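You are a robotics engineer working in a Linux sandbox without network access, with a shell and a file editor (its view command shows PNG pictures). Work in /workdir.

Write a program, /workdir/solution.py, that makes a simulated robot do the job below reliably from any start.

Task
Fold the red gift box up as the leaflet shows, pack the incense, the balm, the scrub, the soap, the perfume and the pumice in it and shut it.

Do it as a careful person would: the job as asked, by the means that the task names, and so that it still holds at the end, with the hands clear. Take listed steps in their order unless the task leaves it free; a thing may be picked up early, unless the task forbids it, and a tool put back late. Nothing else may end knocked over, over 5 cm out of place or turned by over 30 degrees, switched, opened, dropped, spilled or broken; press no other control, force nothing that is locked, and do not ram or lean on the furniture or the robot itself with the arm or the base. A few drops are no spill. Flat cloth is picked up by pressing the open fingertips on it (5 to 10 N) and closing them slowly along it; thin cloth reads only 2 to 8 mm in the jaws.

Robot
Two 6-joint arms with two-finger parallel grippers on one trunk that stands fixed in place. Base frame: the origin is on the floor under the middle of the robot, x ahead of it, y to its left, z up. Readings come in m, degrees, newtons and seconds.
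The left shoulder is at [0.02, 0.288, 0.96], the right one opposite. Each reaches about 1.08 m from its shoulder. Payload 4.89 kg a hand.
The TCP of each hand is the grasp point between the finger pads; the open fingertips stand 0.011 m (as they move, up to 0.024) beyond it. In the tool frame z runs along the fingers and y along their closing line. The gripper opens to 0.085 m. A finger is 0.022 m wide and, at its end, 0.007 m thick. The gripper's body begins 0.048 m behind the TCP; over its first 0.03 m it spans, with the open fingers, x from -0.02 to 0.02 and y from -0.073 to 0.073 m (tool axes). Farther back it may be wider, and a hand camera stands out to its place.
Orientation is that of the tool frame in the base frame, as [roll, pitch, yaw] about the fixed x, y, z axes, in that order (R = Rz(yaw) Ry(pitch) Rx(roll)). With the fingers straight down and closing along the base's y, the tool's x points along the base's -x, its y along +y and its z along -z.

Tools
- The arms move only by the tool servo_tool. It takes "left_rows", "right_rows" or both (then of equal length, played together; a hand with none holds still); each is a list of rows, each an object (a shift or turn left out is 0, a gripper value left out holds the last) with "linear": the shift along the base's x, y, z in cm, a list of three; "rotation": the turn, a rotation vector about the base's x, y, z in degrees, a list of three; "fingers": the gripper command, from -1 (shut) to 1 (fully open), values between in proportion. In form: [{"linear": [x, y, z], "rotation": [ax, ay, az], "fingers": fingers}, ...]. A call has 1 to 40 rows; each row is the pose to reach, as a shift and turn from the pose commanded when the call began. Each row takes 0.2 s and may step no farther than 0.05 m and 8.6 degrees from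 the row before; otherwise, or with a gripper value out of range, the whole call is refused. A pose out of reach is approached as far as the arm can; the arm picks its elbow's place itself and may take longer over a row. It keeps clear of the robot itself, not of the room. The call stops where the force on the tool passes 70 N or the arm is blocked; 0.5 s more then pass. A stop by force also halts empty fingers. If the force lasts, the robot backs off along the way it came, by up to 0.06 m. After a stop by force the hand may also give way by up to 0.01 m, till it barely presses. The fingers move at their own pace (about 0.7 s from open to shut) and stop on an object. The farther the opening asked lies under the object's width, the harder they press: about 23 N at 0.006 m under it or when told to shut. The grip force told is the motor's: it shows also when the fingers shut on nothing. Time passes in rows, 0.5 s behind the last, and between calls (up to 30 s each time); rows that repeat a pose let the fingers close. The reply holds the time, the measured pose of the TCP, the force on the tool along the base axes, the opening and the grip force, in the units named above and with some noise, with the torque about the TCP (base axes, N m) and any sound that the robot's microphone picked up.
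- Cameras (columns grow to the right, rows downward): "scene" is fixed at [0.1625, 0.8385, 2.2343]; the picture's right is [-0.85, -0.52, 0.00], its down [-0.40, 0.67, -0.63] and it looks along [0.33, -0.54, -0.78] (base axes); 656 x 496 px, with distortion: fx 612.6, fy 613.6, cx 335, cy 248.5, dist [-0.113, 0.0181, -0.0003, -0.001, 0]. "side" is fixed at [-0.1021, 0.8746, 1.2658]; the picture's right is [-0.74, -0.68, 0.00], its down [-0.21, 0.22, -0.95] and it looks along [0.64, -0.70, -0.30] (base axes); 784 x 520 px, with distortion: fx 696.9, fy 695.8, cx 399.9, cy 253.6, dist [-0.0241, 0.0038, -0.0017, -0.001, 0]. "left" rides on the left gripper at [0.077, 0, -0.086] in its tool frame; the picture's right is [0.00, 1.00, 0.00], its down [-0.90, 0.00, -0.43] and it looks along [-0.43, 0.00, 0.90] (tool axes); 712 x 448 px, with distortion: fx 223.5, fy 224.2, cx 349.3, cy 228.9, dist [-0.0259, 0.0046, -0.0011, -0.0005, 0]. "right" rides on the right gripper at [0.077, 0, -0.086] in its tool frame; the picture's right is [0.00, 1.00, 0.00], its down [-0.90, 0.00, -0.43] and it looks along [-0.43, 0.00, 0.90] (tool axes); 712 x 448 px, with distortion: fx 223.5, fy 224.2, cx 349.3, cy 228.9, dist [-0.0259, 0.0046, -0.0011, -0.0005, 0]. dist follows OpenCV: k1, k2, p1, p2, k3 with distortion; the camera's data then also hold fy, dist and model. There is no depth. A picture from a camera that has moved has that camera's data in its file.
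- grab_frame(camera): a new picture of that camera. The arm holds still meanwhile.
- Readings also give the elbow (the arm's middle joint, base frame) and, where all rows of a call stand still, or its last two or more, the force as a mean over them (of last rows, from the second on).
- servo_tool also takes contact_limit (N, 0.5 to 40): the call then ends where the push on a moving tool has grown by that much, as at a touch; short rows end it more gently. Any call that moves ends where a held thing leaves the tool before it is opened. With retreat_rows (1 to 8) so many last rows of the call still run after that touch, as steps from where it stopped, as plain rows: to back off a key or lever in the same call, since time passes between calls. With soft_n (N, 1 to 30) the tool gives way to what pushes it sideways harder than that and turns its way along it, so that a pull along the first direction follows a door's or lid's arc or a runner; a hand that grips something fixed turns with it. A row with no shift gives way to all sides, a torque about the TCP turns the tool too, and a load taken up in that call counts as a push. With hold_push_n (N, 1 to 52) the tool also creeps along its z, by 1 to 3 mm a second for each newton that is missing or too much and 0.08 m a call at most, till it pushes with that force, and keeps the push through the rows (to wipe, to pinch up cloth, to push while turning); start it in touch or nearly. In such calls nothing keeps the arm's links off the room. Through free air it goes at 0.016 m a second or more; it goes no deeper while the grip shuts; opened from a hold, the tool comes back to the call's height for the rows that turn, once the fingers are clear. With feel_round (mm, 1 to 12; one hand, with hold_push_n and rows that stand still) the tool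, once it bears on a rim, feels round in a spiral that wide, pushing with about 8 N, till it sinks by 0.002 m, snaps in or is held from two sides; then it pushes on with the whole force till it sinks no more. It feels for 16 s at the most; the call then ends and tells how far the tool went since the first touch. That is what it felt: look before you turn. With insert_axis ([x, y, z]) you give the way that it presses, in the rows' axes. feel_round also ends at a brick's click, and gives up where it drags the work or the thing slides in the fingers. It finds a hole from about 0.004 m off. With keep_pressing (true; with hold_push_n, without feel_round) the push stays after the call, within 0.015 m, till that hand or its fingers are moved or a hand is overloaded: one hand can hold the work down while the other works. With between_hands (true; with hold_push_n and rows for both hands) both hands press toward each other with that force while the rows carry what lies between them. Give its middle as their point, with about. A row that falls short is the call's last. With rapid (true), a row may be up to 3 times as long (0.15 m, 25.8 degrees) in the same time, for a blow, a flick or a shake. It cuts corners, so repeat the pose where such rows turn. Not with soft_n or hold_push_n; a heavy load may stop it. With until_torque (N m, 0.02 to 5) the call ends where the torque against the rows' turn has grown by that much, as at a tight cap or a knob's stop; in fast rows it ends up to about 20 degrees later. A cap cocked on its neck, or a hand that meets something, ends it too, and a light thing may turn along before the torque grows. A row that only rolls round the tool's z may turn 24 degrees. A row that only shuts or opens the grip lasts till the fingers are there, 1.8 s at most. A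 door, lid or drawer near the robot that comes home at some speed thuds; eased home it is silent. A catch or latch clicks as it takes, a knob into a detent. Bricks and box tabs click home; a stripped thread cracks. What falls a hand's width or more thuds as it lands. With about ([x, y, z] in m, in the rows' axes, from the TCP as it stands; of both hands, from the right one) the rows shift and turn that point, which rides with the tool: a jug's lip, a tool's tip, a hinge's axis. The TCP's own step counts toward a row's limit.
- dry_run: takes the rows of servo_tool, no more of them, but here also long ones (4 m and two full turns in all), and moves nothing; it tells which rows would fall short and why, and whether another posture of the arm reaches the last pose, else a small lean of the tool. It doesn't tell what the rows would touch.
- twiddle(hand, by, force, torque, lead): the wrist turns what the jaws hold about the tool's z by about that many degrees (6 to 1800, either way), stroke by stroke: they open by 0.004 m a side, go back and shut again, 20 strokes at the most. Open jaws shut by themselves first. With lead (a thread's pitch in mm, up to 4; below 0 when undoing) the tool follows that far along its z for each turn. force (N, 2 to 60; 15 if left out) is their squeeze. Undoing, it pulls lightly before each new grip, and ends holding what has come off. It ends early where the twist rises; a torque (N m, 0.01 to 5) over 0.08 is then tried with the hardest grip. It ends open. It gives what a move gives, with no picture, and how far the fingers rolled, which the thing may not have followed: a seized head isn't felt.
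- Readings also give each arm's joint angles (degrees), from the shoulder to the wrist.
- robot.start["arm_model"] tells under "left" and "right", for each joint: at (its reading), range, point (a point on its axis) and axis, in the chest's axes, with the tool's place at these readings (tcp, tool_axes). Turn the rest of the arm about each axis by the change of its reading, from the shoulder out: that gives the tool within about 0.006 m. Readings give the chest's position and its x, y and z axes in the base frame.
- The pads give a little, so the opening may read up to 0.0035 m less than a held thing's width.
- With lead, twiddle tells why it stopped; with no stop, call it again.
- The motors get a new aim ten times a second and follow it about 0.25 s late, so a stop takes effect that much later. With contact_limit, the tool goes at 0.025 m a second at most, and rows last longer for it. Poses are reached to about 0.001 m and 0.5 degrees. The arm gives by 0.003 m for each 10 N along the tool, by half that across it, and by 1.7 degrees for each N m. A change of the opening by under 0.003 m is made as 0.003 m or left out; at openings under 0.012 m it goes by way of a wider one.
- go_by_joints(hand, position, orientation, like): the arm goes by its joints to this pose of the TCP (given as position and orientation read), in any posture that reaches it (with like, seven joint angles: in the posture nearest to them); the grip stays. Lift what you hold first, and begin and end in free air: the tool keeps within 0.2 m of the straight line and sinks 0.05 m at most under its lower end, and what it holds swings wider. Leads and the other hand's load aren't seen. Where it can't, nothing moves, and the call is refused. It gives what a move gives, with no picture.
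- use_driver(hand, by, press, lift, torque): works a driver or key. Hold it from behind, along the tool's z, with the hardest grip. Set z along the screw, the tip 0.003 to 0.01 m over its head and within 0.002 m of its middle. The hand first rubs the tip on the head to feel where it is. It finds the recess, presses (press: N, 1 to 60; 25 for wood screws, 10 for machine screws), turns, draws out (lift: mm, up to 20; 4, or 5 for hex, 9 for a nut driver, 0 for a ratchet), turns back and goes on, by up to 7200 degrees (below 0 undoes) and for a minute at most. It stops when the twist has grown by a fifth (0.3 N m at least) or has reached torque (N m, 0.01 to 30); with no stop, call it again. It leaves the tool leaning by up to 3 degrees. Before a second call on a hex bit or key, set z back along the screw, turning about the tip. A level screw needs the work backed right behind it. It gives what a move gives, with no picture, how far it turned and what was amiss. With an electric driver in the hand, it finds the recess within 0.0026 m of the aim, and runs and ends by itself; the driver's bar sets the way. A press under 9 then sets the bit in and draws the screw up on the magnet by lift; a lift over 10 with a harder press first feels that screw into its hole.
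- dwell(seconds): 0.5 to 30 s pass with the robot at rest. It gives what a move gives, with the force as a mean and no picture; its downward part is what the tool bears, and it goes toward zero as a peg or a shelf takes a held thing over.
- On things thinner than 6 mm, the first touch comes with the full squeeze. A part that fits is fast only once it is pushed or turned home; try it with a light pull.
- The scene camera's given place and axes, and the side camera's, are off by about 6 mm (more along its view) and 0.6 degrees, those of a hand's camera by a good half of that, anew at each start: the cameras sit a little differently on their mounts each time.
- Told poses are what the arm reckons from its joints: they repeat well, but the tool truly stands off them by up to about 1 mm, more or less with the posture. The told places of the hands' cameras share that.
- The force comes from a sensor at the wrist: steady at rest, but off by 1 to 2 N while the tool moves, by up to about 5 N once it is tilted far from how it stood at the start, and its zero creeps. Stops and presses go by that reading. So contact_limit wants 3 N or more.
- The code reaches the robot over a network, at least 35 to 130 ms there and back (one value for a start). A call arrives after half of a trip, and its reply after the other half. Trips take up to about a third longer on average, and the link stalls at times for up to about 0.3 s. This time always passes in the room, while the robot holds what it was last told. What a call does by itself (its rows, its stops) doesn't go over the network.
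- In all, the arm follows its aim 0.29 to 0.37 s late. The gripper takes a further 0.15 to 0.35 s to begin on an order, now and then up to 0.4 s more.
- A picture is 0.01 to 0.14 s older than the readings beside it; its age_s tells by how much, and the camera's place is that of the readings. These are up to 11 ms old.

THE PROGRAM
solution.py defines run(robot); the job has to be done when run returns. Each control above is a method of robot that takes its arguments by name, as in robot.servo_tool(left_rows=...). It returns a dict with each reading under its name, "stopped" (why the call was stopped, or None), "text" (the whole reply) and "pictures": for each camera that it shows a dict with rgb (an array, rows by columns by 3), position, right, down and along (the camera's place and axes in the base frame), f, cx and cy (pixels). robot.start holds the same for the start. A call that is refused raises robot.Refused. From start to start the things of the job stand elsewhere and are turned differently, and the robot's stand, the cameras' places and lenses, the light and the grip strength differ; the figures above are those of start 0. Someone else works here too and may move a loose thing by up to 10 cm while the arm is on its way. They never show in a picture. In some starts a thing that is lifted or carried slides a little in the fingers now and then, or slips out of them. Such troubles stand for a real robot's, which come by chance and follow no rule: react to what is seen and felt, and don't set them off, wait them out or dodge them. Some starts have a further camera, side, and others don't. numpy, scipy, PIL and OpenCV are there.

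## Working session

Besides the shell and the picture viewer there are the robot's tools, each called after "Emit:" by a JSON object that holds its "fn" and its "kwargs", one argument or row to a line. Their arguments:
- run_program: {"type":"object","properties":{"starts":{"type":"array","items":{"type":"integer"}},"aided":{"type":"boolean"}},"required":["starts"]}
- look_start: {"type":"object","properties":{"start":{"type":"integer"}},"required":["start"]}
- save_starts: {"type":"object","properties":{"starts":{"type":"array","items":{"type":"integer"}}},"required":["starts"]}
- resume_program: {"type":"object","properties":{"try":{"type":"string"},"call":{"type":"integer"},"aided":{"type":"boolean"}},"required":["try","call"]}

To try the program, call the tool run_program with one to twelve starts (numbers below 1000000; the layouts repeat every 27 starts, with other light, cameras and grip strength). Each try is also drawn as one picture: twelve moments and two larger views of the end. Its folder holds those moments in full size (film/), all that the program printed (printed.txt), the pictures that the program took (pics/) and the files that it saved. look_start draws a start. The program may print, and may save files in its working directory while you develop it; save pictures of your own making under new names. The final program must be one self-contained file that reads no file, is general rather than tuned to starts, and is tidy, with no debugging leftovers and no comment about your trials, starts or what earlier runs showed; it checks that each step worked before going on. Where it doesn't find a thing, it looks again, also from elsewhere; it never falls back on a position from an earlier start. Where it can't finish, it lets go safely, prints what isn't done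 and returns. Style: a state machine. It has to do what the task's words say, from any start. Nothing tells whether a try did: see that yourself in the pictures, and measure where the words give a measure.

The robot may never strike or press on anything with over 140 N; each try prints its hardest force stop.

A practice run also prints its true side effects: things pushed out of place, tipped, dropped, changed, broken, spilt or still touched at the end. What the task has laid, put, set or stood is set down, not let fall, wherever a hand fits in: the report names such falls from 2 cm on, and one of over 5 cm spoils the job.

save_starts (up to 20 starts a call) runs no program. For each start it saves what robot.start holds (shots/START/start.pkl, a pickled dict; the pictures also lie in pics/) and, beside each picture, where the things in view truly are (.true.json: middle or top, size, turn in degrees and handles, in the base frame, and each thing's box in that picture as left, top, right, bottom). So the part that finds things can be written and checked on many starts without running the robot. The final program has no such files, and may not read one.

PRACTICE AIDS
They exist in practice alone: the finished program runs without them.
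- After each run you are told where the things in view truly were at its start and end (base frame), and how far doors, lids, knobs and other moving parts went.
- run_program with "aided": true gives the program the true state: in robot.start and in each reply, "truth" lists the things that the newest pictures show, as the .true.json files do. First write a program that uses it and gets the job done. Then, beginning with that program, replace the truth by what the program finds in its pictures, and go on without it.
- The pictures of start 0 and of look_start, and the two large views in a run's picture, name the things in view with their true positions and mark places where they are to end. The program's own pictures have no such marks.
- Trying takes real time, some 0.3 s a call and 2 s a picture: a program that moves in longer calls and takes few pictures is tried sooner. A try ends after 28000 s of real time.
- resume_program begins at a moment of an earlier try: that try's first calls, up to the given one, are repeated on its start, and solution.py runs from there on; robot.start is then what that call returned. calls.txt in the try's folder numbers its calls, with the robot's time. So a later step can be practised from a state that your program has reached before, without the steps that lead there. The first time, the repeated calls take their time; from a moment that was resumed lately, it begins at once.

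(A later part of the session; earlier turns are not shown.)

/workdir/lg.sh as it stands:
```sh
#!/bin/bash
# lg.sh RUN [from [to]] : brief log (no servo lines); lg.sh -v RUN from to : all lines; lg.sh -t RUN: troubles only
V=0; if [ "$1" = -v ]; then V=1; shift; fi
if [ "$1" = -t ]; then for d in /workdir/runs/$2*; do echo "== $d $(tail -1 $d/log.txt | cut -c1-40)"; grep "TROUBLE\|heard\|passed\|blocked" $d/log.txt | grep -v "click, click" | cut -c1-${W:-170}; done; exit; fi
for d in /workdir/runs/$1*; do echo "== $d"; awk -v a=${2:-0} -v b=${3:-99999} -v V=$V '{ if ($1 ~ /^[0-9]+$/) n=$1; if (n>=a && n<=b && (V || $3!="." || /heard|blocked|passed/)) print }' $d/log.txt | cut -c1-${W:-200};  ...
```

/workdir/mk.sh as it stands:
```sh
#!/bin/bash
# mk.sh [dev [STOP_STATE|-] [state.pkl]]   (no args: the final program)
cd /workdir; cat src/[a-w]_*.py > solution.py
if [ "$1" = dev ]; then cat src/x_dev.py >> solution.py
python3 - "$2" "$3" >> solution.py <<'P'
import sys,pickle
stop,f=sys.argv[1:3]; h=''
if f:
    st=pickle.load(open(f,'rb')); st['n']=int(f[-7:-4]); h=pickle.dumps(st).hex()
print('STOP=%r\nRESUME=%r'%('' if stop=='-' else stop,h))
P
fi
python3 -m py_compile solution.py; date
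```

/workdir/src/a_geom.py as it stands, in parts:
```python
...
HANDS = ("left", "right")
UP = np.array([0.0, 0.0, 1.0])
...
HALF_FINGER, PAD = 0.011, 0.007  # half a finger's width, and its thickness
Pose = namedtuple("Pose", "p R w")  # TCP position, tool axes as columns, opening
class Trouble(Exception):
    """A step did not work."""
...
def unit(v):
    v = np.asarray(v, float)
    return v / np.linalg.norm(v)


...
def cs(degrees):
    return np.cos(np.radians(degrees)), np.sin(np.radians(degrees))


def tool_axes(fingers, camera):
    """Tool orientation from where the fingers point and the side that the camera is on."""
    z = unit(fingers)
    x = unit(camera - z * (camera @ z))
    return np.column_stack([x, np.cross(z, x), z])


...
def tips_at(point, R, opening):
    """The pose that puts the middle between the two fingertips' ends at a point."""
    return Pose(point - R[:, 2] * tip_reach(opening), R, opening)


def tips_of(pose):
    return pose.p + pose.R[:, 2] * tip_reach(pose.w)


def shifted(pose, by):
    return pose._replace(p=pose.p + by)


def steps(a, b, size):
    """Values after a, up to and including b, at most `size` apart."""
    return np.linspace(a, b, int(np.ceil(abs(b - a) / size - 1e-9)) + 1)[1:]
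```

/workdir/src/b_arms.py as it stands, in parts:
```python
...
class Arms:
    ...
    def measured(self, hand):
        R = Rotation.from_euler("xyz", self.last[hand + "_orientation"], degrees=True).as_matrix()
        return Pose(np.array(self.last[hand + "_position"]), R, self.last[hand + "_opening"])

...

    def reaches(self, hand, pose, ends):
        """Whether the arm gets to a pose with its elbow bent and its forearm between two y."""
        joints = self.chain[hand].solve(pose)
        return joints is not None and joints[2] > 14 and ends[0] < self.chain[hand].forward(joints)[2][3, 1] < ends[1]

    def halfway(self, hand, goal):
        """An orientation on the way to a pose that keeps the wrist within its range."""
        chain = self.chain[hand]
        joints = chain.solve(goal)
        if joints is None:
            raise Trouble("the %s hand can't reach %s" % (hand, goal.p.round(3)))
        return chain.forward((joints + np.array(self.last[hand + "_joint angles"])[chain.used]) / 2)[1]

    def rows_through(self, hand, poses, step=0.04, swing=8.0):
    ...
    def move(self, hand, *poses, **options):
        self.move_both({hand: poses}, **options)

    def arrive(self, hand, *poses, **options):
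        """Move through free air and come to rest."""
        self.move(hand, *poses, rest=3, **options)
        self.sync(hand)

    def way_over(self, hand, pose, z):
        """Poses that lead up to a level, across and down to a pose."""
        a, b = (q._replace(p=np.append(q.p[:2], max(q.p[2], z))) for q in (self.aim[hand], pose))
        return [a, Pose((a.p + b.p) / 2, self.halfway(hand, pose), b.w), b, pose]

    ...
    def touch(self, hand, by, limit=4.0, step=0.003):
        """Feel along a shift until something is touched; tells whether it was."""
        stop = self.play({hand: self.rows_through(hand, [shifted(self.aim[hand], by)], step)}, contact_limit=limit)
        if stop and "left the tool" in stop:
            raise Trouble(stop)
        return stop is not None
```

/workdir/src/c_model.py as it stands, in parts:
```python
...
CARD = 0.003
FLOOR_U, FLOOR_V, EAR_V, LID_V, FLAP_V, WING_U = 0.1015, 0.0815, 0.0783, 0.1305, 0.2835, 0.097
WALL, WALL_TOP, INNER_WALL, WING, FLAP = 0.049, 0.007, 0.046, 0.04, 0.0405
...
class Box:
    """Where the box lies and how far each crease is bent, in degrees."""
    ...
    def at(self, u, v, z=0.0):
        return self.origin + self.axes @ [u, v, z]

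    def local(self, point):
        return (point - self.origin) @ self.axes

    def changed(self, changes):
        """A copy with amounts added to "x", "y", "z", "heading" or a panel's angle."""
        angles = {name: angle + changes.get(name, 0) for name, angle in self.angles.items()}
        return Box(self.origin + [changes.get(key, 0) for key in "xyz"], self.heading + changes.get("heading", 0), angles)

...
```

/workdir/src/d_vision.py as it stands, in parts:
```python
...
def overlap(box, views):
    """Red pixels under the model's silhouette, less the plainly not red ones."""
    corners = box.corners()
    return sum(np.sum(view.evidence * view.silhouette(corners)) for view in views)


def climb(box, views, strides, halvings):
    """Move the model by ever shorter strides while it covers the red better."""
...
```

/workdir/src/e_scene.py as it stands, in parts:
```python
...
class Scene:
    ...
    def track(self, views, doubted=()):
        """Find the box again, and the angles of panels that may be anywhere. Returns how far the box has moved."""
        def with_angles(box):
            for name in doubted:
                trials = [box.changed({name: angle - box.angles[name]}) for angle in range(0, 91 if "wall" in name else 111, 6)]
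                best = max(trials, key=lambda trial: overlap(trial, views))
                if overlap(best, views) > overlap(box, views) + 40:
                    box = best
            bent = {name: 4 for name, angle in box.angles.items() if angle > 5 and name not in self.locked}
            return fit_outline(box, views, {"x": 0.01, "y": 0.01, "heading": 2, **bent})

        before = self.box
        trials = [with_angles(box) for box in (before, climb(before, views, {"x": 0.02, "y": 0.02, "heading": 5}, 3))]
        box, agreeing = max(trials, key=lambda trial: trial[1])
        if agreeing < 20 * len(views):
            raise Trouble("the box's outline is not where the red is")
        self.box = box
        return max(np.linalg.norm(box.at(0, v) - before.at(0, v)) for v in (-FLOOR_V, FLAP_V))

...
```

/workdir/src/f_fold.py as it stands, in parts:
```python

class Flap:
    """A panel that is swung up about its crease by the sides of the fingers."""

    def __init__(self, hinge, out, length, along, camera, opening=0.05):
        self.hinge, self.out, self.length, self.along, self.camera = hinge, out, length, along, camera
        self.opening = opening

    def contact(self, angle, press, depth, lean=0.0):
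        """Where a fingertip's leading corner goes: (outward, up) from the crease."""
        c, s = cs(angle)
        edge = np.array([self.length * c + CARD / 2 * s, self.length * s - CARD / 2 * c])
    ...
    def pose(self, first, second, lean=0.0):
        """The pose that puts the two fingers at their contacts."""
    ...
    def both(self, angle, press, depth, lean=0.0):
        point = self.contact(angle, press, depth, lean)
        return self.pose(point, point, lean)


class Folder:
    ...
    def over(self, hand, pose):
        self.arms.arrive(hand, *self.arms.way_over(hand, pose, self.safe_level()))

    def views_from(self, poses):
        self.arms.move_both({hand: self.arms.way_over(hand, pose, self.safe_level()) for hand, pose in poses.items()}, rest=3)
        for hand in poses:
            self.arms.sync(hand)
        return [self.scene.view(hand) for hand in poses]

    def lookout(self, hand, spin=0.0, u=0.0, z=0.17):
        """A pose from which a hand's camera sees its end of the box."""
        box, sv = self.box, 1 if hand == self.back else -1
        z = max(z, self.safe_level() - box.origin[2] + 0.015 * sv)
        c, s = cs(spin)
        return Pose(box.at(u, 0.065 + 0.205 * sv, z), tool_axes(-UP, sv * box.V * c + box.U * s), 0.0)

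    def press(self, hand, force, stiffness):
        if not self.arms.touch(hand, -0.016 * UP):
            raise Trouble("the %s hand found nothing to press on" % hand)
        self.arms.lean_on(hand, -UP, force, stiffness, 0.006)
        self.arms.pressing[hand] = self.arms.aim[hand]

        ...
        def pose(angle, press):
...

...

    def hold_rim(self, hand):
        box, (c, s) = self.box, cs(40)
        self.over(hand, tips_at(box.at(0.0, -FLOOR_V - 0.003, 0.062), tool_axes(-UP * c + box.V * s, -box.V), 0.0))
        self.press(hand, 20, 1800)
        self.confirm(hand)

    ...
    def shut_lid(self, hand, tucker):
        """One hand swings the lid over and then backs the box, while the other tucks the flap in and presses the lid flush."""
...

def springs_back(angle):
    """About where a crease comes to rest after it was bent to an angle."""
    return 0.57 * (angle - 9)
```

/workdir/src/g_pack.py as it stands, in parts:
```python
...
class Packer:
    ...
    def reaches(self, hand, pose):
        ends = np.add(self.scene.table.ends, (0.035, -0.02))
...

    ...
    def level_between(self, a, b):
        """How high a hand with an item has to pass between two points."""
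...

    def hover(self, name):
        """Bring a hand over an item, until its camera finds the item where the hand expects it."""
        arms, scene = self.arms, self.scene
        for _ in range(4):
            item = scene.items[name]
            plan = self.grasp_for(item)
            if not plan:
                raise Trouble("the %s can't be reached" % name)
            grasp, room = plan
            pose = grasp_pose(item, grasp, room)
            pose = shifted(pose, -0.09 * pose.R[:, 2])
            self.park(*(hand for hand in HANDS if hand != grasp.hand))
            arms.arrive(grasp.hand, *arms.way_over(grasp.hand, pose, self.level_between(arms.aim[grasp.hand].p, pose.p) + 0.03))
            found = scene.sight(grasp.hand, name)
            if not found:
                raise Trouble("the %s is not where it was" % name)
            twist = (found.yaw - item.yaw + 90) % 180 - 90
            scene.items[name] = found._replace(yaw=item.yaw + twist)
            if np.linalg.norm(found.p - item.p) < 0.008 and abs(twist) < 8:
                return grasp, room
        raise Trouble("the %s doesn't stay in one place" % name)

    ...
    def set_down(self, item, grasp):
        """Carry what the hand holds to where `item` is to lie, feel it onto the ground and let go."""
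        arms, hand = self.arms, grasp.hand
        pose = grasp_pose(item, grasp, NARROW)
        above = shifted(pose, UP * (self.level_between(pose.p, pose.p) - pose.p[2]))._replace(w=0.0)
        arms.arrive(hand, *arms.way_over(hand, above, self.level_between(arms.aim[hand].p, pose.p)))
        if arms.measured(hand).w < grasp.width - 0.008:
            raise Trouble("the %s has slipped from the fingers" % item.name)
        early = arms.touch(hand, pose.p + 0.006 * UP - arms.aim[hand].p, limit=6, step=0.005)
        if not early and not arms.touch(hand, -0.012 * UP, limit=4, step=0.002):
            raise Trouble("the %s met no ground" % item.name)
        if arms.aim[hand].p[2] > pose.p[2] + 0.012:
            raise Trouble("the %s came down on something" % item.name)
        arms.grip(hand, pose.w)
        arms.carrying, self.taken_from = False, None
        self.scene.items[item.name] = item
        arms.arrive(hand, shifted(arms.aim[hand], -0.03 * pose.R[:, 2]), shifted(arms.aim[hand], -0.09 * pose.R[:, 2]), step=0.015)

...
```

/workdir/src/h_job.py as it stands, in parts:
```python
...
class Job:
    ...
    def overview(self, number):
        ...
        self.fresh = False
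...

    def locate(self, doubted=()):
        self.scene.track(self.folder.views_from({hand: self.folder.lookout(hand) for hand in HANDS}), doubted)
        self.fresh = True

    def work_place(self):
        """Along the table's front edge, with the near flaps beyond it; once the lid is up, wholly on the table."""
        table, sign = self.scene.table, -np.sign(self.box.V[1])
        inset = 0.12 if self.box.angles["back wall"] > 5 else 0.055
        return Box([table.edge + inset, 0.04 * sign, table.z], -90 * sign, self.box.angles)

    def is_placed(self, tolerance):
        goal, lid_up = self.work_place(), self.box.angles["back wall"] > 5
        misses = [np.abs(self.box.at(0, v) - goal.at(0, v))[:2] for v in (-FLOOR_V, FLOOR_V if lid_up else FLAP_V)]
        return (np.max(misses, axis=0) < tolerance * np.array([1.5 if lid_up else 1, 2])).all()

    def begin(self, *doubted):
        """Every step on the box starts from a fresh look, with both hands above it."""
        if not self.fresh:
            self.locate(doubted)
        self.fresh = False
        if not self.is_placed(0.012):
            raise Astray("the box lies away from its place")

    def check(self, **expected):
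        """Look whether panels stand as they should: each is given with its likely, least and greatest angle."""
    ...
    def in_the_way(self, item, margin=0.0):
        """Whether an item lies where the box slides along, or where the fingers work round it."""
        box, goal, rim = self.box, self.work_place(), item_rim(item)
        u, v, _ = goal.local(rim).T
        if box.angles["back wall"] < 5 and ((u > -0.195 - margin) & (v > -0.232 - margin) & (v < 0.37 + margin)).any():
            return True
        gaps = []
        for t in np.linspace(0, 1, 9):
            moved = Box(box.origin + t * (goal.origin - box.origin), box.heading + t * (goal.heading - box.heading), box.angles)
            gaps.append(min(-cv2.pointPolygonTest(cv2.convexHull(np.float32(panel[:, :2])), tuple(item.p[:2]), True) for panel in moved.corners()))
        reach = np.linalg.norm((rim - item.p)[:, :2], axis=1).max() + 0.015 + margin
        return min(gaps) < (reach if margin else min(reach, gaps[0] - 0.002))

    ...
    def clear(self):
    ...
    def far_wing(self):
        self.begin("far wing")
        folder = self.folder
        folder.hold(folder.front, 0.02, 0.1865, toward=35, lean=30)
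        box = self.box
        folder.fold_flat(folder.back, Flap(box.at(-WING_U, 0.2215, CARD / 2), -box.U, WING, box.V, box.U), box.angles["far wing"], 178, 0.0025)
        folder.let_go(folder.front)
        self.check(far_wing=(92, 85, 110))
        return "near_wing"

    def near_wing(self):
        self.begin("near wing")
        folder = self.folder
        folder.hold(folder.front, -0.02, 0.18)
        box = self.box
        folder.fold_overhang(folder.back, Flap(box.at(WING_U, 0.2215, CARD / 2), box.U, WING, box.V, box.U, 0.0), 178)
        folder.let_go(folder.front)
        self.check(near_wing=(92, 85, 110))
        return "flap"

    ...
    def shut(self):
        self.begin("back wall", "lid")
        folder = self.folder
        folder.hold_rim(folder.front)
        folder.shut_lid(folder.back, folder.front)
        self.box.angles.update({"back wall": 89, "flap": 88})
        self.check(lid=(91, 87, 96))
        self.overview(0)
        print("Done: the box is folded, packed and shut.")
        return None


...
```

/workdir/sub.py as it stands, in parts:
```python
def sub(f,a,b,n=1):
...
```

```bash
cd /workdir && for s in 0 8 13 20; do echo == $s; awk '/STATE -> back_wall/{f=1} f' runs/039_start$s/log.txt | grep -B1 " track 2" | grep -v "^--" | awk '{ if ($3==".") {w=$4} else print w, $0 }' | cut -c1-170 | sed 's/views_from<locate/L/;s/overview<survey/OV/' | head -12; done; grep -h "wing=" runs/039*/log.txt | grep track | grep -v flap= | cut -c50-170 | head -30
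```

```text
== 0
L  353   813 track 2 [0.6932 0.0412 0.7396] -90.5 err [ 0.2  1.  -0.4] -0.46 n141 mv 3.2 back wall=33/40 flap=43/51 far back ear=95/89 
OV  356   818 track 2 [0.6898 0.0372 0.7396] -90.4 err [-3.2 -3.  -0.4] -0.43 n212 mv 5.3 flap=44/51 far back ear=63/89 
OV  359   823 track 2 [0.6919 0.0414 0.7396] -90.2 err [-1.1  1.1 -0.4] -0.16 n211 mv 5.4 back wall=33/40 far back ear=61/89 
L  371   856 track 2 [0.7535 0.039  0.7396] -91.1 err [ 0.6  0.3 -0.4] -0.20 n158 mv 3.7 flap=42/51 far back ear=61/89 
== 8
L  328   712 track 2 [ 0.6431 -0.0383  0.7405] 89.6 err [1.4 0.5 0.5] -0.04 n142 mv 1.0 back wall=33/40 
OV  331   717 track 2 [ 0.6419 -0.0397  0.7405] 89.9 err [ 0.2 -0.9  0.5] 0.22 n183 mv 2.9 back wall=35/40 
OV  334   720 track 2 [ 0.6413 -0.0388  0.7405] 89.3 err [-0.5  0.2  0.5] -0.72 n186 mv 2.5 back wall=31/40 flap=57/50 
L  346   749 track 2 [ 0.7031 -0.0375  0.7405] 90.6 err [1.2 2.2 0.5] -0.23 n135 mv 3.8 flap=75/50 near wing=100/91 far wing=99/91 
L  363   784 track 2 [ 0.7032 -0.0381  0.7405] 90.6 err [1.3 1.7 0.5] -0.23 n124 mv 0.6 flap=75/50 near wing=99/91 far wing=98/91 
L  380   819 track 2 [ 0.7029 -0.0384  0.7405] 90.6 err [1.  1.4 0.5] -0.26 n134 mv 0.4 flap=76/50 near wing=98/91 far wing=97/91 
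L  397   854 track 2 [ 0.703  -0.0377  0.7405] 90.5 err [1.1 2.1 0.5] -0.38 n134 mv 1.0 flap=77/50 near wing=99/91 far wing=99/91 
L  416   895 track 2 [ 0.7027 -0.0379  0.7405] 90.5 err [0.8 1.9 0.5] -0.33 n130 mv 0.5 flap=79/50 near wing=100/91 far wing=98/91 
L  434   932 track 2 [ 0.7031 -0.0385  0.7405] 90.6 err [1.3 1.2 0.5] -0.28 n117 mv 0.8 flap=79/50 near wing=98/91 far wing=97/91 
L  452   970 track 2 [ 0.7032 -0.0386  0.7405] 90.6 err [1.3 1.1 0.5] -0.28 n129 mv 0.1 back wall=27/28 lid=0/-2 flap=79/50 near wing=97/91 far wing=97/91
L  480  1029 track 2 [ 0.7048 -0.0415  0.7405] 91.0 err [0.9 9.8 0.5] 0.19 n67 mv 5.9 back wall=54/55 lid=0/42 flap=80/68 
L  489  1052 track 2 [ 0.7043 -0.0443  0.7405] 89.4 err [0.2 7.  0.5] -1.78 n42 mv 8.1 back wall=66/55 lid=0/42 flap=80/68 
== 13
L  265   610 track 2 [ 0.6439 -0.0435  0.7406] 89.4 err [-1.1 -2.8  0.6] -0.60 n85 mv 2.4 back wall=32/40 flap=33/51 
OV  268   615 track 2 [ 0.6472 -0.0416  0.7406] 89.5 err [ 2.2 -0.9  0.6] -0.54 n105 mv 3.9 back wall=32/40 flap=46/51 1.0s
OV  271   618 track 2 [ 0.6468 -0.0414  0.7406] 89.5 err [ 1.6 -0.6  0.6] -0.36 n122 mv 0.8 back wall=32/40 1.2s
L  283   649 track 2 [ 0.7042 -0.0415  0.7406] 90.3 err [-1.8 -2.7  0.6] 0.34 n71 mv 2.4 flap=57/51 
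L  300   686 track 2 [ 0.7033 -0.0405  0.7406] 90.3 err [-2.7 -1.8  0.6] 0.25 n78 mv 1.4 flap=59/51 near wing=98/91 
L  317   724 track 2 [ 0.7038 -0.0405  0.7406] 90.3 err [-2.2 -1.7  0.6] 0.34 n70 mv 0.6 flap=80/51 near wing=97/91 
L  334   761 track 2 [ 0.7038 -0.0399  0.7406] 90.3 err [-2.2 -1.2  0.6] 0.31 n71 mv 0.6 flap=80/51 near wing=97/91 
OV  347   788 track 2 [ 0.7053 -0.0389  0.7406] 90.3 err [-0.7 -0.2  0.6] 0.30 n253 mv 1.8  
OV  350   791 track 2 [ 0.7049 -0.0391  0.7406] 90.0 err [-1.1 -0.4  0.6] -0.01 n153 mv 1.2  
L  354   804 track 2 [ 0.7036 -0.0397  0.7406] 90.3 err [-2.4 -0.9  0.6] 0.29 n74 mv 2.9 near wing=98/91 
L  372   842 track 2 [ 0.7038 -0.04    0.7406] 90.3 err [-2.2 -1.3  0.6] 0.31 n76 mv 0.4 flap=56/51 near wing=97/91 
L  390   881 track 2 [ 0.7036 -0.0405  0.7406] 90.3 err [-2.4 -1.7  0.6] 0.31 n70 mv 0.5 flap=59/51 near wing=97/91 
== 20
L  351   776 track 2 [0.694  0.041  0.7394] -90.6 err [-0.7  0.3 -0.6] -0.06 n117 mv 1.9 back wall=33/40 
OV  354   782 track 2 [0.6922 0.0397 0.7394] -90.3 err [-2.4 -1.  -0.6] 0.18 n284 mv 2.4 back wall=32/40 
OV  357   786 track 2 [0.692  0.0406 0.7394] -90.2 err [-2.7 -0.2 -0.6] 0.29 n212 mv 1.0 back wall=33/40 
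L  371   818 track 2 [0.7527 0.0396 0.7394] -90.9 err [-3.4 -0.6 -0.6] 0.28 n133 mv 3.7 near wing=98/91 
rr [ 1.   0.1 -0.4] -0.28 n151 mv 5.4 far wing=0/0 
rr [ 0.9  0.5 -0.4] -0.33 n151 mv 0.7 far back ear=95/89 far wing=95/92 
rr [ 1.   0.2 -0.4] -0.36 n133 mv 1.3 near wing=94/92 far back ear=95/89 
 err [ 0.9 -1.1  0.6] -0.06 n77 mv 3.8 far wing=-0/0 
 err [-1.4 -0.8  0.6] -0.58 n77 mv 3.5 far wing=94/92 
 err [-1.5 -0.8  0.6] -0.52 n73 mv 4.4 near wing=96/91 
 err [-2.4 -0.9  0.6] 0.29 n74 mv 2.9 near wing=98/91 
rr [-0.2 -0.4 -0.6] -0.01 n145 mv 6.8 far wing=1/0 
rr [-0.3  0.1 -0.6] -0.00 n148 mv 0.4 far wing=94/92 
rr [-0.2 -0.4 -0.6] 0.07 n137 mv 1.9 near wing=94/91 
rr [-3.4 -0.6 -0.6] 0.28 n133 mv 3.7 near wing=98/91 
 err [ 0.6 -0.2  0.5] 0.03 n129 mv 5.1 far wing=1/0 
 err [ 0.5 -0.2  0.5] -0.07 n119 mv 0.1 far wing=94/92 
 err [0.7 0.1 0.5] -0.02 n123 mv 1.3 near wing=94/91 
```

```bash
cd /workdir && cp -r src bak/src2 && cat sub.py && python3 - <<'EOF'
from sub import sub
# --- arms
sub('b_arms.py','''    def reaches(self, hand, pose, ends):''','''    def reaches(self, hand, pose, ends=(-np.inf, np.inf)):''')
sub('b_arms.py','''    def halfway(self, hand, goal):''','''    def drawn_in(self, hand, pose):
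        """A pose on the way, moved toward the shoulder as far as the arm needs."""
        inward = unit((self.chain[hand].points[0] - pose.p) * (1, 1, 0))
        nearer = (shifted(pose, by * inward) for by in np.arange(0, 0.2, 0.02))
        return next((trial for trial in nearer if self.reaches(hand, trial)), pose)

    def halfway(self, hand, goal):''')
sub('b_arms.py','''        a, b = (q._replace(p=np.append(q.p[:2], max(q.p[2], z))) for q in (self.aim[hand], pose))
        return [a, Pose((a.p + b.p) / 2, self.halfway(hand, pose), b.w), b, pose]''','''        a, b = (q if q.p[2] >= z else self.drawn_in(hand, at_height(q, z)) for q in (self.aim[hand], pose))
        return [a, self.drawn_in(hand, Pose((a.p + b.p) / 2, self.halfway(hand, pose), b.w)), b, pose]''')
sub('a_geom.py','''def steps(a, b, size):''','''def at_height(pose, z):
    return pose._replace(p=np.append(pose.p[:2], z))


def steps(a, b, size):''')
# --- tracking
sub('e_scene.py','''            for name in doubted:
                trials = [box.changed({name: angle - box.angles[name]}) for angle in range(0, 91 if "wall" in name else 111, 6)]
                best = max(trials, key=lambda trial: overlap(trial, views))
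                if overlap(best, views) > overlap(box, views) + 40:
                    box = best
            bent''','''            ranges = [np.arange(0, 97 if "wall" in name else 111, 6 * len(doubted)) - box.angles[name] for name in doubted]
            trials = [box.changed(dict(zip(doubted, changes))) for changes in itertools.product(*ranges)]
            best = climb(max(trials, key=lambda trial: overlap(trial, views)), views, dict.fromkeys(doubted, 6), 2)
            if overlap(best, views) > overlap(box, views) + 40:
                box = best
            bent''')
sub('e_scene.py','''        self.box = box
        return max(''','''        self.box = Box(box.origin, box.heading, {**before.angles, **{name: box.angles[name] for name in doubted}})
        return max(''')
# --- shut
s=open('src/f_fold.py').read()
a=s.index('    def hold_rim'); b=s.index('def springs_back')
s=s[:a]+'''    def swing_lid(self, hand, holder):
        """Swing the back wall up and the lid over, while the other hand holds the box by its rim. The first stays on the lid."""
        box, arms, (c, s) = self.box, self.arms, cs(40)
        self.over(holder, tips_at(box.at(0.0, -FLOOR_V - 0.001, 0.060), tool_axes(-UP * c + box.V * s, -box.V), 0.0))
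        self.press(holder, 20, 1800)
        wall = Flap(box.at(0, FLOOR_V, CARD / 2), box.V, FLAP_V - FLOOR_V, box.U, box.V, 0.0)
        lid = Flap(wall.hinge + WALL * UP, box.V, FLAP_V - LID_V, box.U, box.V, 0.0)
        self.over(hand, shifted(wall.both(20, 0, 0.02, 25), 0.02 * box.V))
        box.angles.update({"back wall": 55, "lid": 42})  # where they spring to if they are let go
        path = [wall.both(angle, 0, 0.02, 25) for angle in steps(20, 90, 4)]
        path += [lid.both(angle, 0, np.interp(angle, [110, 150], [0.02, 0.08]), 25) for angle in steps(90, 150, 3)]
        arms.move(hand, *path, rest=2)
        arms.pressing.clear()
        arms.move(holder, shifted(arms.aim[holder], 0.015 * UP), shifted(arms.aim[holder], 0.02 * UP - 0.06 * box.V))

    def cradle(self, ajar, bent):
        """The pose with one fingertip on the lid and the other on its flap, for given angles of the two."""
        box, (c, s), (bc, bs) = self.box, cs(ajar), cs(bent)
        back, outer = box.V * c - UP * s, box.V * s + UP * c
        crease = box.at(0, FLOOR_V, CARD / 2 + WALL) - (FLAP_V - LID_V) * back
        on_flap = CARD / 2 * (outer * bc - back * bs) - 0.023 * (back * bc + outer * bs)
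        drop = CARD / 2 - on_flap @ outer
        along = np.sqrt(CRADLE ** 2 - drop ** 2)
        return tips_at(crease + on_flap + (outer * drop + back * along) / 2, tool_axes(back * drop - outer * along, box.U), CRADLE)

    def tuck(self, hand, backer):
        """One hand backs the box, while the other bends the flap in, takes the lid down with it and presses it flush."""
        box, arms, (c, s) = self.box, self.arms, cs(25)
        self.over(hand, self.cradle(38, 50))
        arms.move(hand, *[self.cradle(ajar, 55) for ajar in steps(38, 25, 3)], rest=2)
        R = tool_axes(-UP * c - box.V * s, box.V)
        behind = tips_at(box.at(0, FLOOR_V + CARD / 2, 0.042) + HALF_FINGER * R[:, 0], R, 0.0)
        arms.move(backer, shifted(arms.aim[backer], 0.015 * UP), shifted(arms.aim[backer], 0.03 * UP + 0.07 * box.V))
        self.over(backer, shifted(behind, 0.02 * box.V))
        arms.move(backer, behind, step=0.005, rest=2)
        for angles in TUCK:
            arms.move(hand, self.cradle(*angles), step=0.003, rest=2, contact_limit=14)
        upright = tips_at(box.at(0, -0.044 - CRADLE / 2, 0.078), tool_axes(-UP, box.U), CRADLE)
        arms.move(hand, upright, swing=5, rest=2)
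        arms.touch(hand, (WALL - 0.078) * UP, limit=12)
        if box.local(tips_of(arms.measured(hand)))[2] > WALL + CARD + 0.005:
            raise Trouble("the lid doesn't go down")
        arms.move(backer, shifted(arms.aim[backer], 0.02 * box.V), shifted(arms.aim[backer], 0.05 * box.V + 0.1 * UP))
        arms.arrive(hand, shifted(arms.aim[hand], 0.06 * UP), step=0.01)


'''+s[b:]
s=s.replace('''

class Flap:''','''

CRADLE = 0.034  # the opening with which the fingers straddle the crease between lid and flap
TUCK = ((24, 70), (23, 84), (22, 98), (20, 108), (17, 110), (14, 107), (12, 102))  # degrees ajar, and the flap's bend


class Flap:''',1)
s=s.replace("if not self.arms.touch(hand, -0.016 * UP):","if not self.arms.touch(hand, -0.018 * UP):")
open('src/f_fold.py','w').write(s)
# --- job
sub('h_job.py','''        self.scene.track(self.folder.views_from({hand: self.folder.lookout(hand) for hand in HANDS}), doubted)
''','''        views = self.overview(0) if self.lid_is_up() else self.folder.views_from({hand: self.folder.lookout(hand) for hand in HANDS})
        self.scene.track(views, doubted)
''')
sub('h_job.py','''    def work_place(self):''','''    def lid_is_up(self):
        return self.box.angles["back wall"] > 5

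    def work_place(self):''')
sub('h_job.py','''0.12 if self.box.angles["back wall"] > 5 else 0.055''','''0.12 if self.lid_is_up() else 0.055''')
sub('h_job.py','''self.work_place(), self.box.angles["back wall"] > 5''','''self.work_place(), self.lid_is_up()''')
sub('h_job.py','''if box.angles["back wall"] < 5 and ((u''','''if not self.lid_is_up() and ((u''')
sub('h_job.py','''if not self.is_placed(0.012):''','''if not self.is_placed(0.017 if self.scene.locked else 0.012):''')
sub('h_job.py','''        folder.hold_rim(folder.front)
        folder.shut_lid(folder.back, folder.front)
        self.box.angles.update({"back wall": 89, "flap": 88})
        self.check(lid=(91, 87, 96))
        self.overview(0)
''','''        if self.box.angles["back wall"] + self.box.angles["lid"] < 150:
            folder.swing_lid(folder.back, folder.front)
        folder.tuck(folder.front, folder.back)
        self.box.angles.update({"back wall": 88, "flap": 88})
        self.check(lid=(92, 87, 100))
''')
sub('h_job.py','far_wing=(92, 85, 110)','far_wing=(92, 82, 110)')
sub('h_job.py','near_wing=(92, 85, 110)','near_wing=(92, 82, 110)')
# --- carry low
sub('g_pack.py','''    def hover(self, name):''','''    def low_way(self, hand, pose):
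        """Poses that carry a load to above a pose, no higher than the things below require."""
        rows = [self.arms.aim[hand]] + self.arms.rows_through(hand, self.arms.way_over(hand, pose, 0))
        levels = [self.level_between(a.p, b.p) for a, b in zip(rows[:1] + rows, rows[1:] + rows[-1:])]
        levels = np.minimum(np.maximum.accumulate(levels), np.maximum.accumulate(levels[::-1])[::-1])
        return [at_height(row, level) for row, level in zip(rows, levels)]

    def hover(self, name):''')
sub('g_pack.py','''        above = shifted(pose, UP * (self.level_between(pose.p, pose.p) - pose.p[2]))._replace(w=0.0)
        arms.arrive(hand, *arms.way_over(hand, above, self.level_between(arms.aim[hand].p, pose.p)))
''','''        arms.arrive(hand, *self.low_way(hand, pose._replace(w=0.0)))
''')
EOF
./mk.sh dev - runs/039_start13/state_417.pkl
```

```text
def sub(f,a,b,n=1):
    f='/workdir/src/'+f if '/' not in f else f
    s=open(f).read(); assert s.count(a)>=1,(f,a); assert n==0 or s.count(a)==1,('ambiguous',f,a); open(f,'w').write(s.replace(a,b))
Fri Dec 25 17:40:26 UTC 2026
```

Emit:
{"fn": "resume_program", "kwargs": {
  "try": "039_start13",
  "call": 417,
  "aided": true
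}}

```text
start 13: the program ran to its end; ended at 1156 s after 92 calls; force stops 0; side effects: none; picture: runs/041_start13/film.png
truly, at the start (base frame, m): red gift box middle [0.768, -0.119, 0.741], turned 4.0 degrees; incense middle [0.764, 0.436, 0.751], turned -51.0 degrees; red gift box inside top [0.768, -0.117, 0.743], turned 4.0 degrees; balm middle [0.65, 0.372, 0.751], turned 130.0 degrees; scrub middle [0.877, 0.357, 0.751], turned -42.0 degrees; soap middle [0.632, -0.355, 0.75], turned 7.0 degrees; perfume middle [0.792, -0.351, 0.751], turned 33.0 degrees; pumice middle [1.004, -0.407, 0.749], turned -124.0 degrees; red gift box left front ear middle [0.649, -0.234, 0.741], turned to -0.0 degrees (shut 90.0, open 0.0); red gift box inner wall middle [0.779, -0.28, 0.741], turned to -0.0 degrees (shut 90.0, open 0.0); red gift box lid flap middle [0.748, 0.184, 0.741], turned to 0.0 degrees (shut 90.0, open 0.0); red gift box wall top middle [0.777, -0.253, 0.741], turned to -0.0 degrees (shut 90.0, open 0.0); red gift box front wall middle [0.775, -0.225, 0.741], turned to -0.0 degrees (shut 90.0, open 0.0); red gift box left side middle [0.642, -0.127, 0.741], turned to 0.0 degrees (shut 90.0, open 0.0); red gift box left lid wing middle [0.639, 0.083, 0.741], turned to 0.0 degrees (shut 90.0, open 0.0); red gift box lid middle [0.754, 0.088, 0.741], turned to 0.0 degrees (shut 90.0, open 0.0)
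truly, at the end (base frame, m): red gift box middle [0.706, -0.054, 0.741], turned -1.0 degrees; incense middle [0.759, -0.034, 0.754], turned -52.0 degrees; red gift box inside top [0.706, -0.053, 0.743], turned -1.0 degrees; balm middle [0.703, -0.024, 0.754], turned 123.0 degrees; scrub middle [0.648, -0.032, 0.754], turned -43.0 degrees; soap middle [0.753, -0.089, 0.753], turned -90.0 degrees; perfume middle [0.704, -0.085, 0.754], turned -91.0 degrees; pumice middle [0.654, -0.089, 0.752], turned 90.0 degrees; red gift box lid flap middle [0.705, -0.123, 0.81], turned to 89.0 degrees (shut 90.0, open 0.0); red gift box wall top middle [0.705, -0.133, 0.79], turned to 92.7 degrees (shut 90.0, open 0.0); red gift box front wall middle [0.705, -0.136, 0.766], turned to 89.4 degrees (shut 90.0, open 0.0); red gift box inner wall middle [0.705, -0.129, 0.766], turned to 86.5 degrees (shut 90.0, open 0.0); red gift box right front ear middle [0.777, -0.134, 0.766], turned to 89.6 degrees (shut 90.0, open 0.0); red gift box left front ear middle [0.632, -0.132, 0.766], turned to 89.6 degrees (shut 90.0, open 0.0); red gift box back wall middle [0.707, 0.029, 0.766], turned to 86.0 degrees (shut 90.0, open 0.0); red gift box lid middle [0.706, -0.044, 0.81], turned to 79.3 degrees (shut 90.0, open 0.0)
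truly, parts that move: red gift box left front ear turns from 90 (shut) to 0 (open) degrees: -0 at the start, -32.4 to 165.1 on the way, 89.6 at the end; red gift box inner wall turns from 90 (shut) to 0 (open) degrees: -0 at the start, -0 to 111.1 on the way, 86.5 at the end; red gift box lid flap turns from 90 (shut) to 0 (open) degrees: 0 at the start, 0 to 101.1 on the way, 89 at the end; red gift box wall top turns from 90 (shut) to 0 (open) degrees: -0 at the start, -0 to 95 on the way, 92.7 at the end; red gift box front wall turns from 90 (shut) to 0 (open) degrees: -0 at the start, -0 to 90.5 on the way, 89.4 at the end; red gift box left side turns from 90 (shut) to 0 (open) degrees: 0 at the start, 0 to 148.5 on the way, 89.7 at the end; red gift box left lid wing turns from 90 (shut) to 0 (open) degrees: 0 at the start, 0 to 172 on the way, 90.6 at the end; red gift box lid turns from 90 (shut) to 0 (open) degrees: 0 at the start, -1.7 to 79.4 on the way, 79.3 at the end
Trouble in shutting the lid: the lid doesn't go down
Trouble in shutting the lid: the lid doesn't go down
Trouble in shutting the lid: the lid doesn't go down
Trouble in shutting the lid: the lid doesn't go down
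Not done: shutting the lid. Packed: incense, balm, scrub, soap, perfume, pumice.
```

```bash
cd /workdir; W=190 ./lg.sh -v 041 417 470 | sed 's/incense.*//'
```

```text
== /workdir/runs/041_start13
 418   947   . overview<locate l F[-0.  0. -0.] w0.0 r F[-1. -1.  1.] w0.0 box[0.706, -0.039, 0.741] 0.0 rfe=90 fw=89 wt=93 iw=86 lid=-2 flap=51 rw=92 lw=91 
 420   947 track 2 [ 0.7056 -0.0386  0.7406] 90.4 err [-0.4  0.1  0.6] 0.38 n246 mv 2.8 lid=0/-2 flap=59/51 near wing=97/91 
 421   952   . over<swing_lid r F[ 0. -1.  0.] w0.0 rs=91 ls=90 lfe=90 rbe=88 
 422   954   . touch<press r F[ 1. -1.  1.] w0.0  row 6 (right hand): TOUCH as muc
 423   956   . lean_on<press r F[ 1. -6. 17.] w0.0  
 424   958   . lean_on<press r F[ 4. -8. 21.] w0.0  
 425   962   . over<swing_lid l F[-1.  1.  1.] w0.0 box[0.706, -0.038, 0.741] 0.0 
 426   971   . swing_lid<shut l F[-0.  1.  3.] w0.0 bw=90 lid=59 
 427   972   . swing_lid<shut r F[ 0. -1.  0.] w0.0 box[0.706, -0.037, 0.741] 0.0 
 428   978   . over<tuck r F[-1. -0.  0.] w34.1 rbe=90 lbe=90 
 429   980   . tuck<shut r F[-1.  0.  1.] w34.1 lid=64 
 430   982   . tuck<shut l F[-0.  1. -0.] w0.0  
 431   985   . over<tuck l F[-0.  1.  0.] w0.0  
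 432   988   . tuck<shut l F[-0.  2.  0.] w0.0  
 433   989   . tuck<shut r F[ 1. -2.  2.] w34.1 flap=65 
 434   991   . tuck<shut r F[-1. -3.  2.] w34.3 lid=66 flap=76 
 435   992   . tuck<shut r F[-0. -5.  2.] w34.3 lid=68 flap=87 
 436   994   . tuck<shut r F[ 1. -6.  3.] w35.1 lid=70 flap=92 
 437   996   . tuck<shut r F[ 1. -5.  2.] w35.1 lid=72 flap=97 
 438   998   . tuck<shut r F[ 0. -4.  1.] w34.8 lid=75 flap=94 row 5 (right hand): the held thing left the tool; the comma
 439   999   . tuck<shut r F[-0. -5.  3.] w34.8  
 440  1000   . tuck<shut r F[-0. -1.  9.] w35.9  
 441  1002   . tuck<shut r F[-0. -1.  2.] w34.3 bw=88 lid=77 flap=92 row 3 (right hand): the held thing left the tool; the comma
 442  1004   . tuck<shut r F[-1.  2.  8.] w34.8 box[0.707, -0.041, 0.741] 0.0 bw=86 lid=79 flap=89 
 443  1006   . touch<tuck r F[-1.  0.  4.] w34.1 balm[0.703, -0.012, 0.754] row 4 (right hand): TOUCH as muc
 444  1015   . touch<withdraw l F[-1.  1.  0.] w0.0 box[0.707, -0.042, 0.741] 0.0 perfume[0.705, -0.073, 0.754] pumice[0.656, -0.077, 0.752] 
 445  1022   . touch<withdraw r F[-1.  0. -0.] w34.1 box[0.706, -0.042, 0.741] 0.0 
 446  1023   . withdraw<after_trouble l F[-0.  1.  1.] w0.0 r F[-1. -0.  0.] w34.1  
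 446  1023 TROUBLE shut the lid doesn't go down -> shut
 447  1028   . overview<locate l F[-0.  0.  1.] w0.0 r F[-1. -0.  0.] w0.0  
 449  1028 track 2 [ 0.7074 -0.0438  0.7406] 89.7 err [ 1.4 -1.6  0.6] -0.28 n344 mv 7.2 back wall=86/86 lid=81/79 flap=59/89 near wing=97/91 far back ear=84/89 
 450  1032   . over<tuck r F[-1. -0.  1.] w34.1  
 451  1034   . tuck<shut r F[-0. -0.  0.] w34.1  
 452  1036   . tuck<shut l F[-1.  0.  0.] w0.0  
 453  1040   . over<tuck l F[-1.  1.  1.] w0.0  
 454  1042   . tuck<shut l F[-0.  3.  1.] w0.0 box[0.706, -0.046, 0.741] 0.0 
 455  1044   . tuck<shut r F[-0. -1.  0.] w34.1  
 456  1046   . tuck<shut r F[ 0. -1.  1.] w34.1  
 457  1047   . tuck<shut r F[ 0. -1.  0.] w34.1  
 458  1049   . tuck<shut r F[-0. -5.  5.] w34.3 box[0.706, -0.045, 0.741] 0.0 
 459  1051   . tuck<shut r F[ 0. -7.  7.] w34.8  
 460  1053   . tuck<shut r F[ 1. -7.  6.] w34.8  
 461  1054   . tuck<shut r F[ 2. -3. 10.] w35.9  
 462  1056   . tuck<shut r F[-0.  0.  2.] w34.3  row 3 (right hand): the held thing left the tool; the comma
 463  1058   . tuck<shut r F[-0.  3. 10.] w34.8  
 464  1060   . touch<tuck r F[-2.  2.  2.] w34.3 box[0.706, -0.046, 0.741] 0.0 row 4 (right hand): TOUCH as muc
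 465  1064   . touch<withdraw l F[-0.  1.  0.] w0.0  
 466  1066   . touch<withdraw r F[-1. -0. -0.] w34.1  
 467  1067   . withdraw<after_trouble l F[-1.  1.  1.] w0.0 r F[-1. -0.  0.] w34.1  
 467  1067 TROUBLE shut the lid doesn't go down -> shut
 468  1072   . overview<locate l F[-1.  0. -0.] w0.0 r F[-1.  0.  1.] w0.0  
 470  1072 track 2 [ 0.7067 -0.0478  0.7406] 89.5 err [ 0.7 -1.6  0.6] -0.52 n335 mv 4.1 back wall=86/86 lid=81/79 flap=59/89 near wing=97/91 far back ear=84/89 
```

```bash
cd /workdir && python3 - <<'EOF'
from sub import sub
sub('f_fold.py','''TUCK = ((24, 70), (23, 84), (22, 98), (20, 108), (17, 110), (14, 107), (12, 102))  # degrees ajar, and the flap's bend''',
'''TUCK = ((24, 75), (23, 92), (22, 108), (21, 122), (18, 125), (15, 122), (12, 116))  # degrees ajar, and the flap's bend with all give''')
sub('f_fold.py','''box.at(0, FLOOR_V + CARD / 2, 0.042)''','''box.at(0, FLOOR_V + CARD, 0.042)''')
EOF
./mk.sh dev - runs/039_start13/state_417.pkl
```

```text
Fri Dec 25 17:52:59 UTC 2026
```

Emit:
{"fn": "resume_program", "kwargs": {
  "try": "039_start13",
  "call": 417,
  "aided": true
}}

```text
start 13: the program ran to its end; ended at 1015 s after 30 calls; force stops 0; side effects: none; picture: runs/042_start13/film.png
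truly, at the start (base frame, m): red gift box middle [0.768, -0.119, 0.741], turned 4.0 degrees; incense middle [0.764, 0.436, 0.751], turned -51.0 degrees; red gift box inside top [0.768, -0.117, 0.743], turned 4.0 degrees; balm middle [0.65, 0.372, 0.751], turned 130.0 degrees; scrub middle [0.877, 0.357, 0.751], turned -42.0 degrees; soap middle [0.632, -0.355, 0.75], turned 7.0 degrees; perfume middle [0.792, -0.351, 0.751], turned 33.0 degrees; pumice middle [1.004, -0.407, 0.749], turned -124.0 degrees; red gift box left front ear middle [0.649, -0.234, 0.741], turned to -0.0 degrees (shut 90.0, open 0.0); red gift box inner wall middle [0.779, -0.28, 0.741], turned to -0.0 degrees (shut 90.0, open 0.0); red gift box lid flap middle [0.748, 0.184, 0.741], turned to 0.0 degrees (shut 90.0, open 0.0); red gift box wall top middle [0.777, -0.253, 0.741], turned to -0.0 degrees (shut 90.0, open 0.0); red gift box front wall middle [0.775, -0.225, 0.741], turned to -0.0 degrees (shut 90.0, open 0.0); red gift box left side middle [0.642, -0.127, 0.741], turned to 0.0 degrees (shut 90.0, open 0.0); red gift box left lid wing middle [0.639, 0.083, 0.741], turned to 0.0 degrees (shut 90.0, open 0.0); red gift box lid middle [0.754, 0.088, 0.741], turned to 0.0 degrees (shut 90.0, open 0.0)
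truly, at the end (base frame, m): red gift box middle [0.706, -0.038, 0.741], turned 0.0 degrees; incense middle [0.759, -0.018, 0.754], turned -51.0 degrees; red gift box inside top [0.706, -0.036, 0.743], turned 0.0 degrees; scrub middle [0.648, -0.017, 0.754], turned -42.0 degrees; soap middle [0.753, -0.072, 0.753], turned -89.0 degrees; perfume middle [0.705, -0.069, 0.754], turned -90.0 degrees; pumice middle [0.655, -0.074, 0.752], turned 91.0 degrees; red gift box wall top middle [0.706, -0.117, 0.79], turned to 92.9 degrees (shut 90.0, open 0.0); red gift box front wall middle [0.706, -0.12, 0.766], turned to 89.4 degrees (shut 90.0, open 0.0); red gift box lid flap middle [0.706, -0.108, 0.77], turned to 86.9 degrees (shut 90.0, open 0.0); red gift box inner wall middle [0.706, -0.113, 0.766], turned to 86.3 degrees (shut 90.0, open 0.0)
truly, parts that move: red gift box left front ear turns from 90 (shut) to 0 (open) degrees: -0 at the start, -0 to 90.8 on the way, 89.6 at the end; red gift box inner wall turns from 90 (shut) to 0 (open) degrees: -0 at the start, -0 to 86.3 on the way, 86.3 at the end; red gift box lid flap turns from 90 (shut) to 0 (open) degrees: 0 at the start, 0 to 103.4 on the way, 86.9 at the end; red gift box wall top turns from 90 (shut) to 0 (open) degrees: -0 at the start, -0 to 93.3 on the way, 92.9 at the end; red gift box front wall turns from 90 (shut) to 0 (open) degrees: -0 at the start, -0 to 90.5 on the way, 89.4 at the end; red gift box left side turns from 90 (shut) to 0 (open) degrees: 0 at the start, 0 to 89.7 on the way, 89.7 at the end; red gift box left lid wing turns from 90 (shut) to 0 (open) degrees: 0 at the start, 0 to 91.1 on the way, 90 at the end; red gift box lid turns from 90 (shut) to 0 (open) degrees: 0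 at the start, -1.7 to 92.8 on the way, 92.8 at the end
Done: the box is folded, packed and shut.
```

```bash
cd /workdir; W=190 ./lg.sh -v 042 427 455 | sed 's/incense.*//'
```

```text
== /workdir/runs/042_start13
 427   976   . over<tuck r F[-1.  0.  1.] w34.1 rbe=90 lbe=90 
 428   979   . tuck<shut r F[-1. -1.  1.] w34.1 lid=64 flap=53 
 429   980   . tuck<shut l F[-0.  1.  1.] w0.0  
 430   984   . over<tuck l F[-1.  1.  1.] w0.0  
 431   986   . tuck<shut l F[-0.  2.  0.] w0.0  
 432   987   . tuck<shut r F[ 0. -2.  1.] w34.1 bw=88 lid=68 flap=65 
 433   989   . tuck<shut r F[ 1. -3.  2.] w34.3 flap=78 
 434   991   . tuck<shut r F[ 1. -5.  3.] w34.8 bw=86 lid=71 flap=88 
 435   993   . tuck<shut r F[ 1. -7.  4.] w35.6 lid=73 flap=98 
 436   994   . tuck<shut r F[-1. -7.  4.] w35.6 lid=76 flap=103 
 437   996   . tuck<shut r F[ 0. -4.  2.] w34.8 lid=78 flap=102 row 5 (right hand): the held thing left the tool; the comma
 438   997   . tuck<shut r F[-0. -6.  2.] w35.1 box[0.706, -0.037, 0.741] 0.0 
 439   999   . tuck<shut r F[ 1. -4.  1.] w34.3 lid=81 flap=98 row 4 (right hand): the held thing left the tool; the comma
 440  1000   . tuck<shut r F[ 1. -4.  1.] w34.3 scrub[0.648, -0.015, 0.754] 
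 441  1003   . tuck<shut r F[-0. -1. -0.] w34.1 box[0.706, -0.038, 0.741] 0.0 flap=92 
 442  1006   . touch<tuck r F[-0. -1.  6.] w34.1 lid=93 flap=87 
 443  1007   . tuck<shut l F[-0.  1.  0.] w0.0  
 444  1010   . tuck<shut r F[-1. -0. -0.] w34.1  
 445  1015   . overview<locate l F[-0.  0.  0.] w0.0 r F[-1. -0.  1.] w0.0  
 447  1015 track 2 [ 0.7069 -0.038   0.7406] 90.1 err [0.9 0.2 0.6] 0.08 n368 mv 2.7 lid=88/93 near wing=97/90 far back ear=84/90 
 447  1015 STATE -> None 
```

View /workdir/runs/042_start13/film.png

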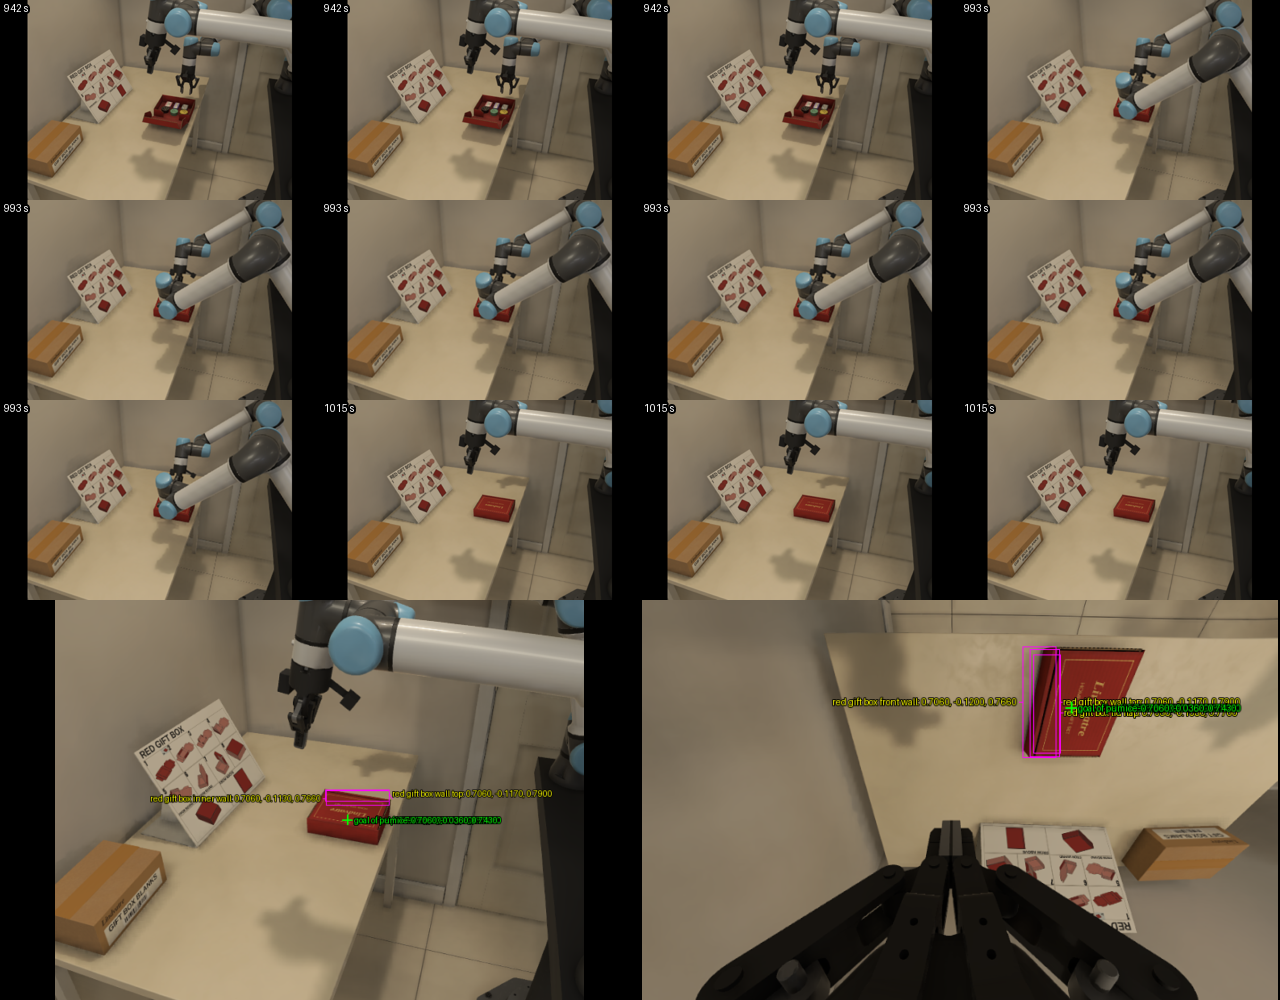

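```bash
cd /workdir && python3 - <<'EOF'
from sub import sub
sub('h_job.py','lid=(92, 87, 100)','lid=(92, 84, 102)')
sub('h_job.py','{"back wall": 88, "flap": 88}','{"back wall": 87, "flap": 87}')
EOF
./mk.sh dev - runs/039_start13/state_417.pkl
```

```text
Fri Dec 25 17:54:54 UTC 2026
```

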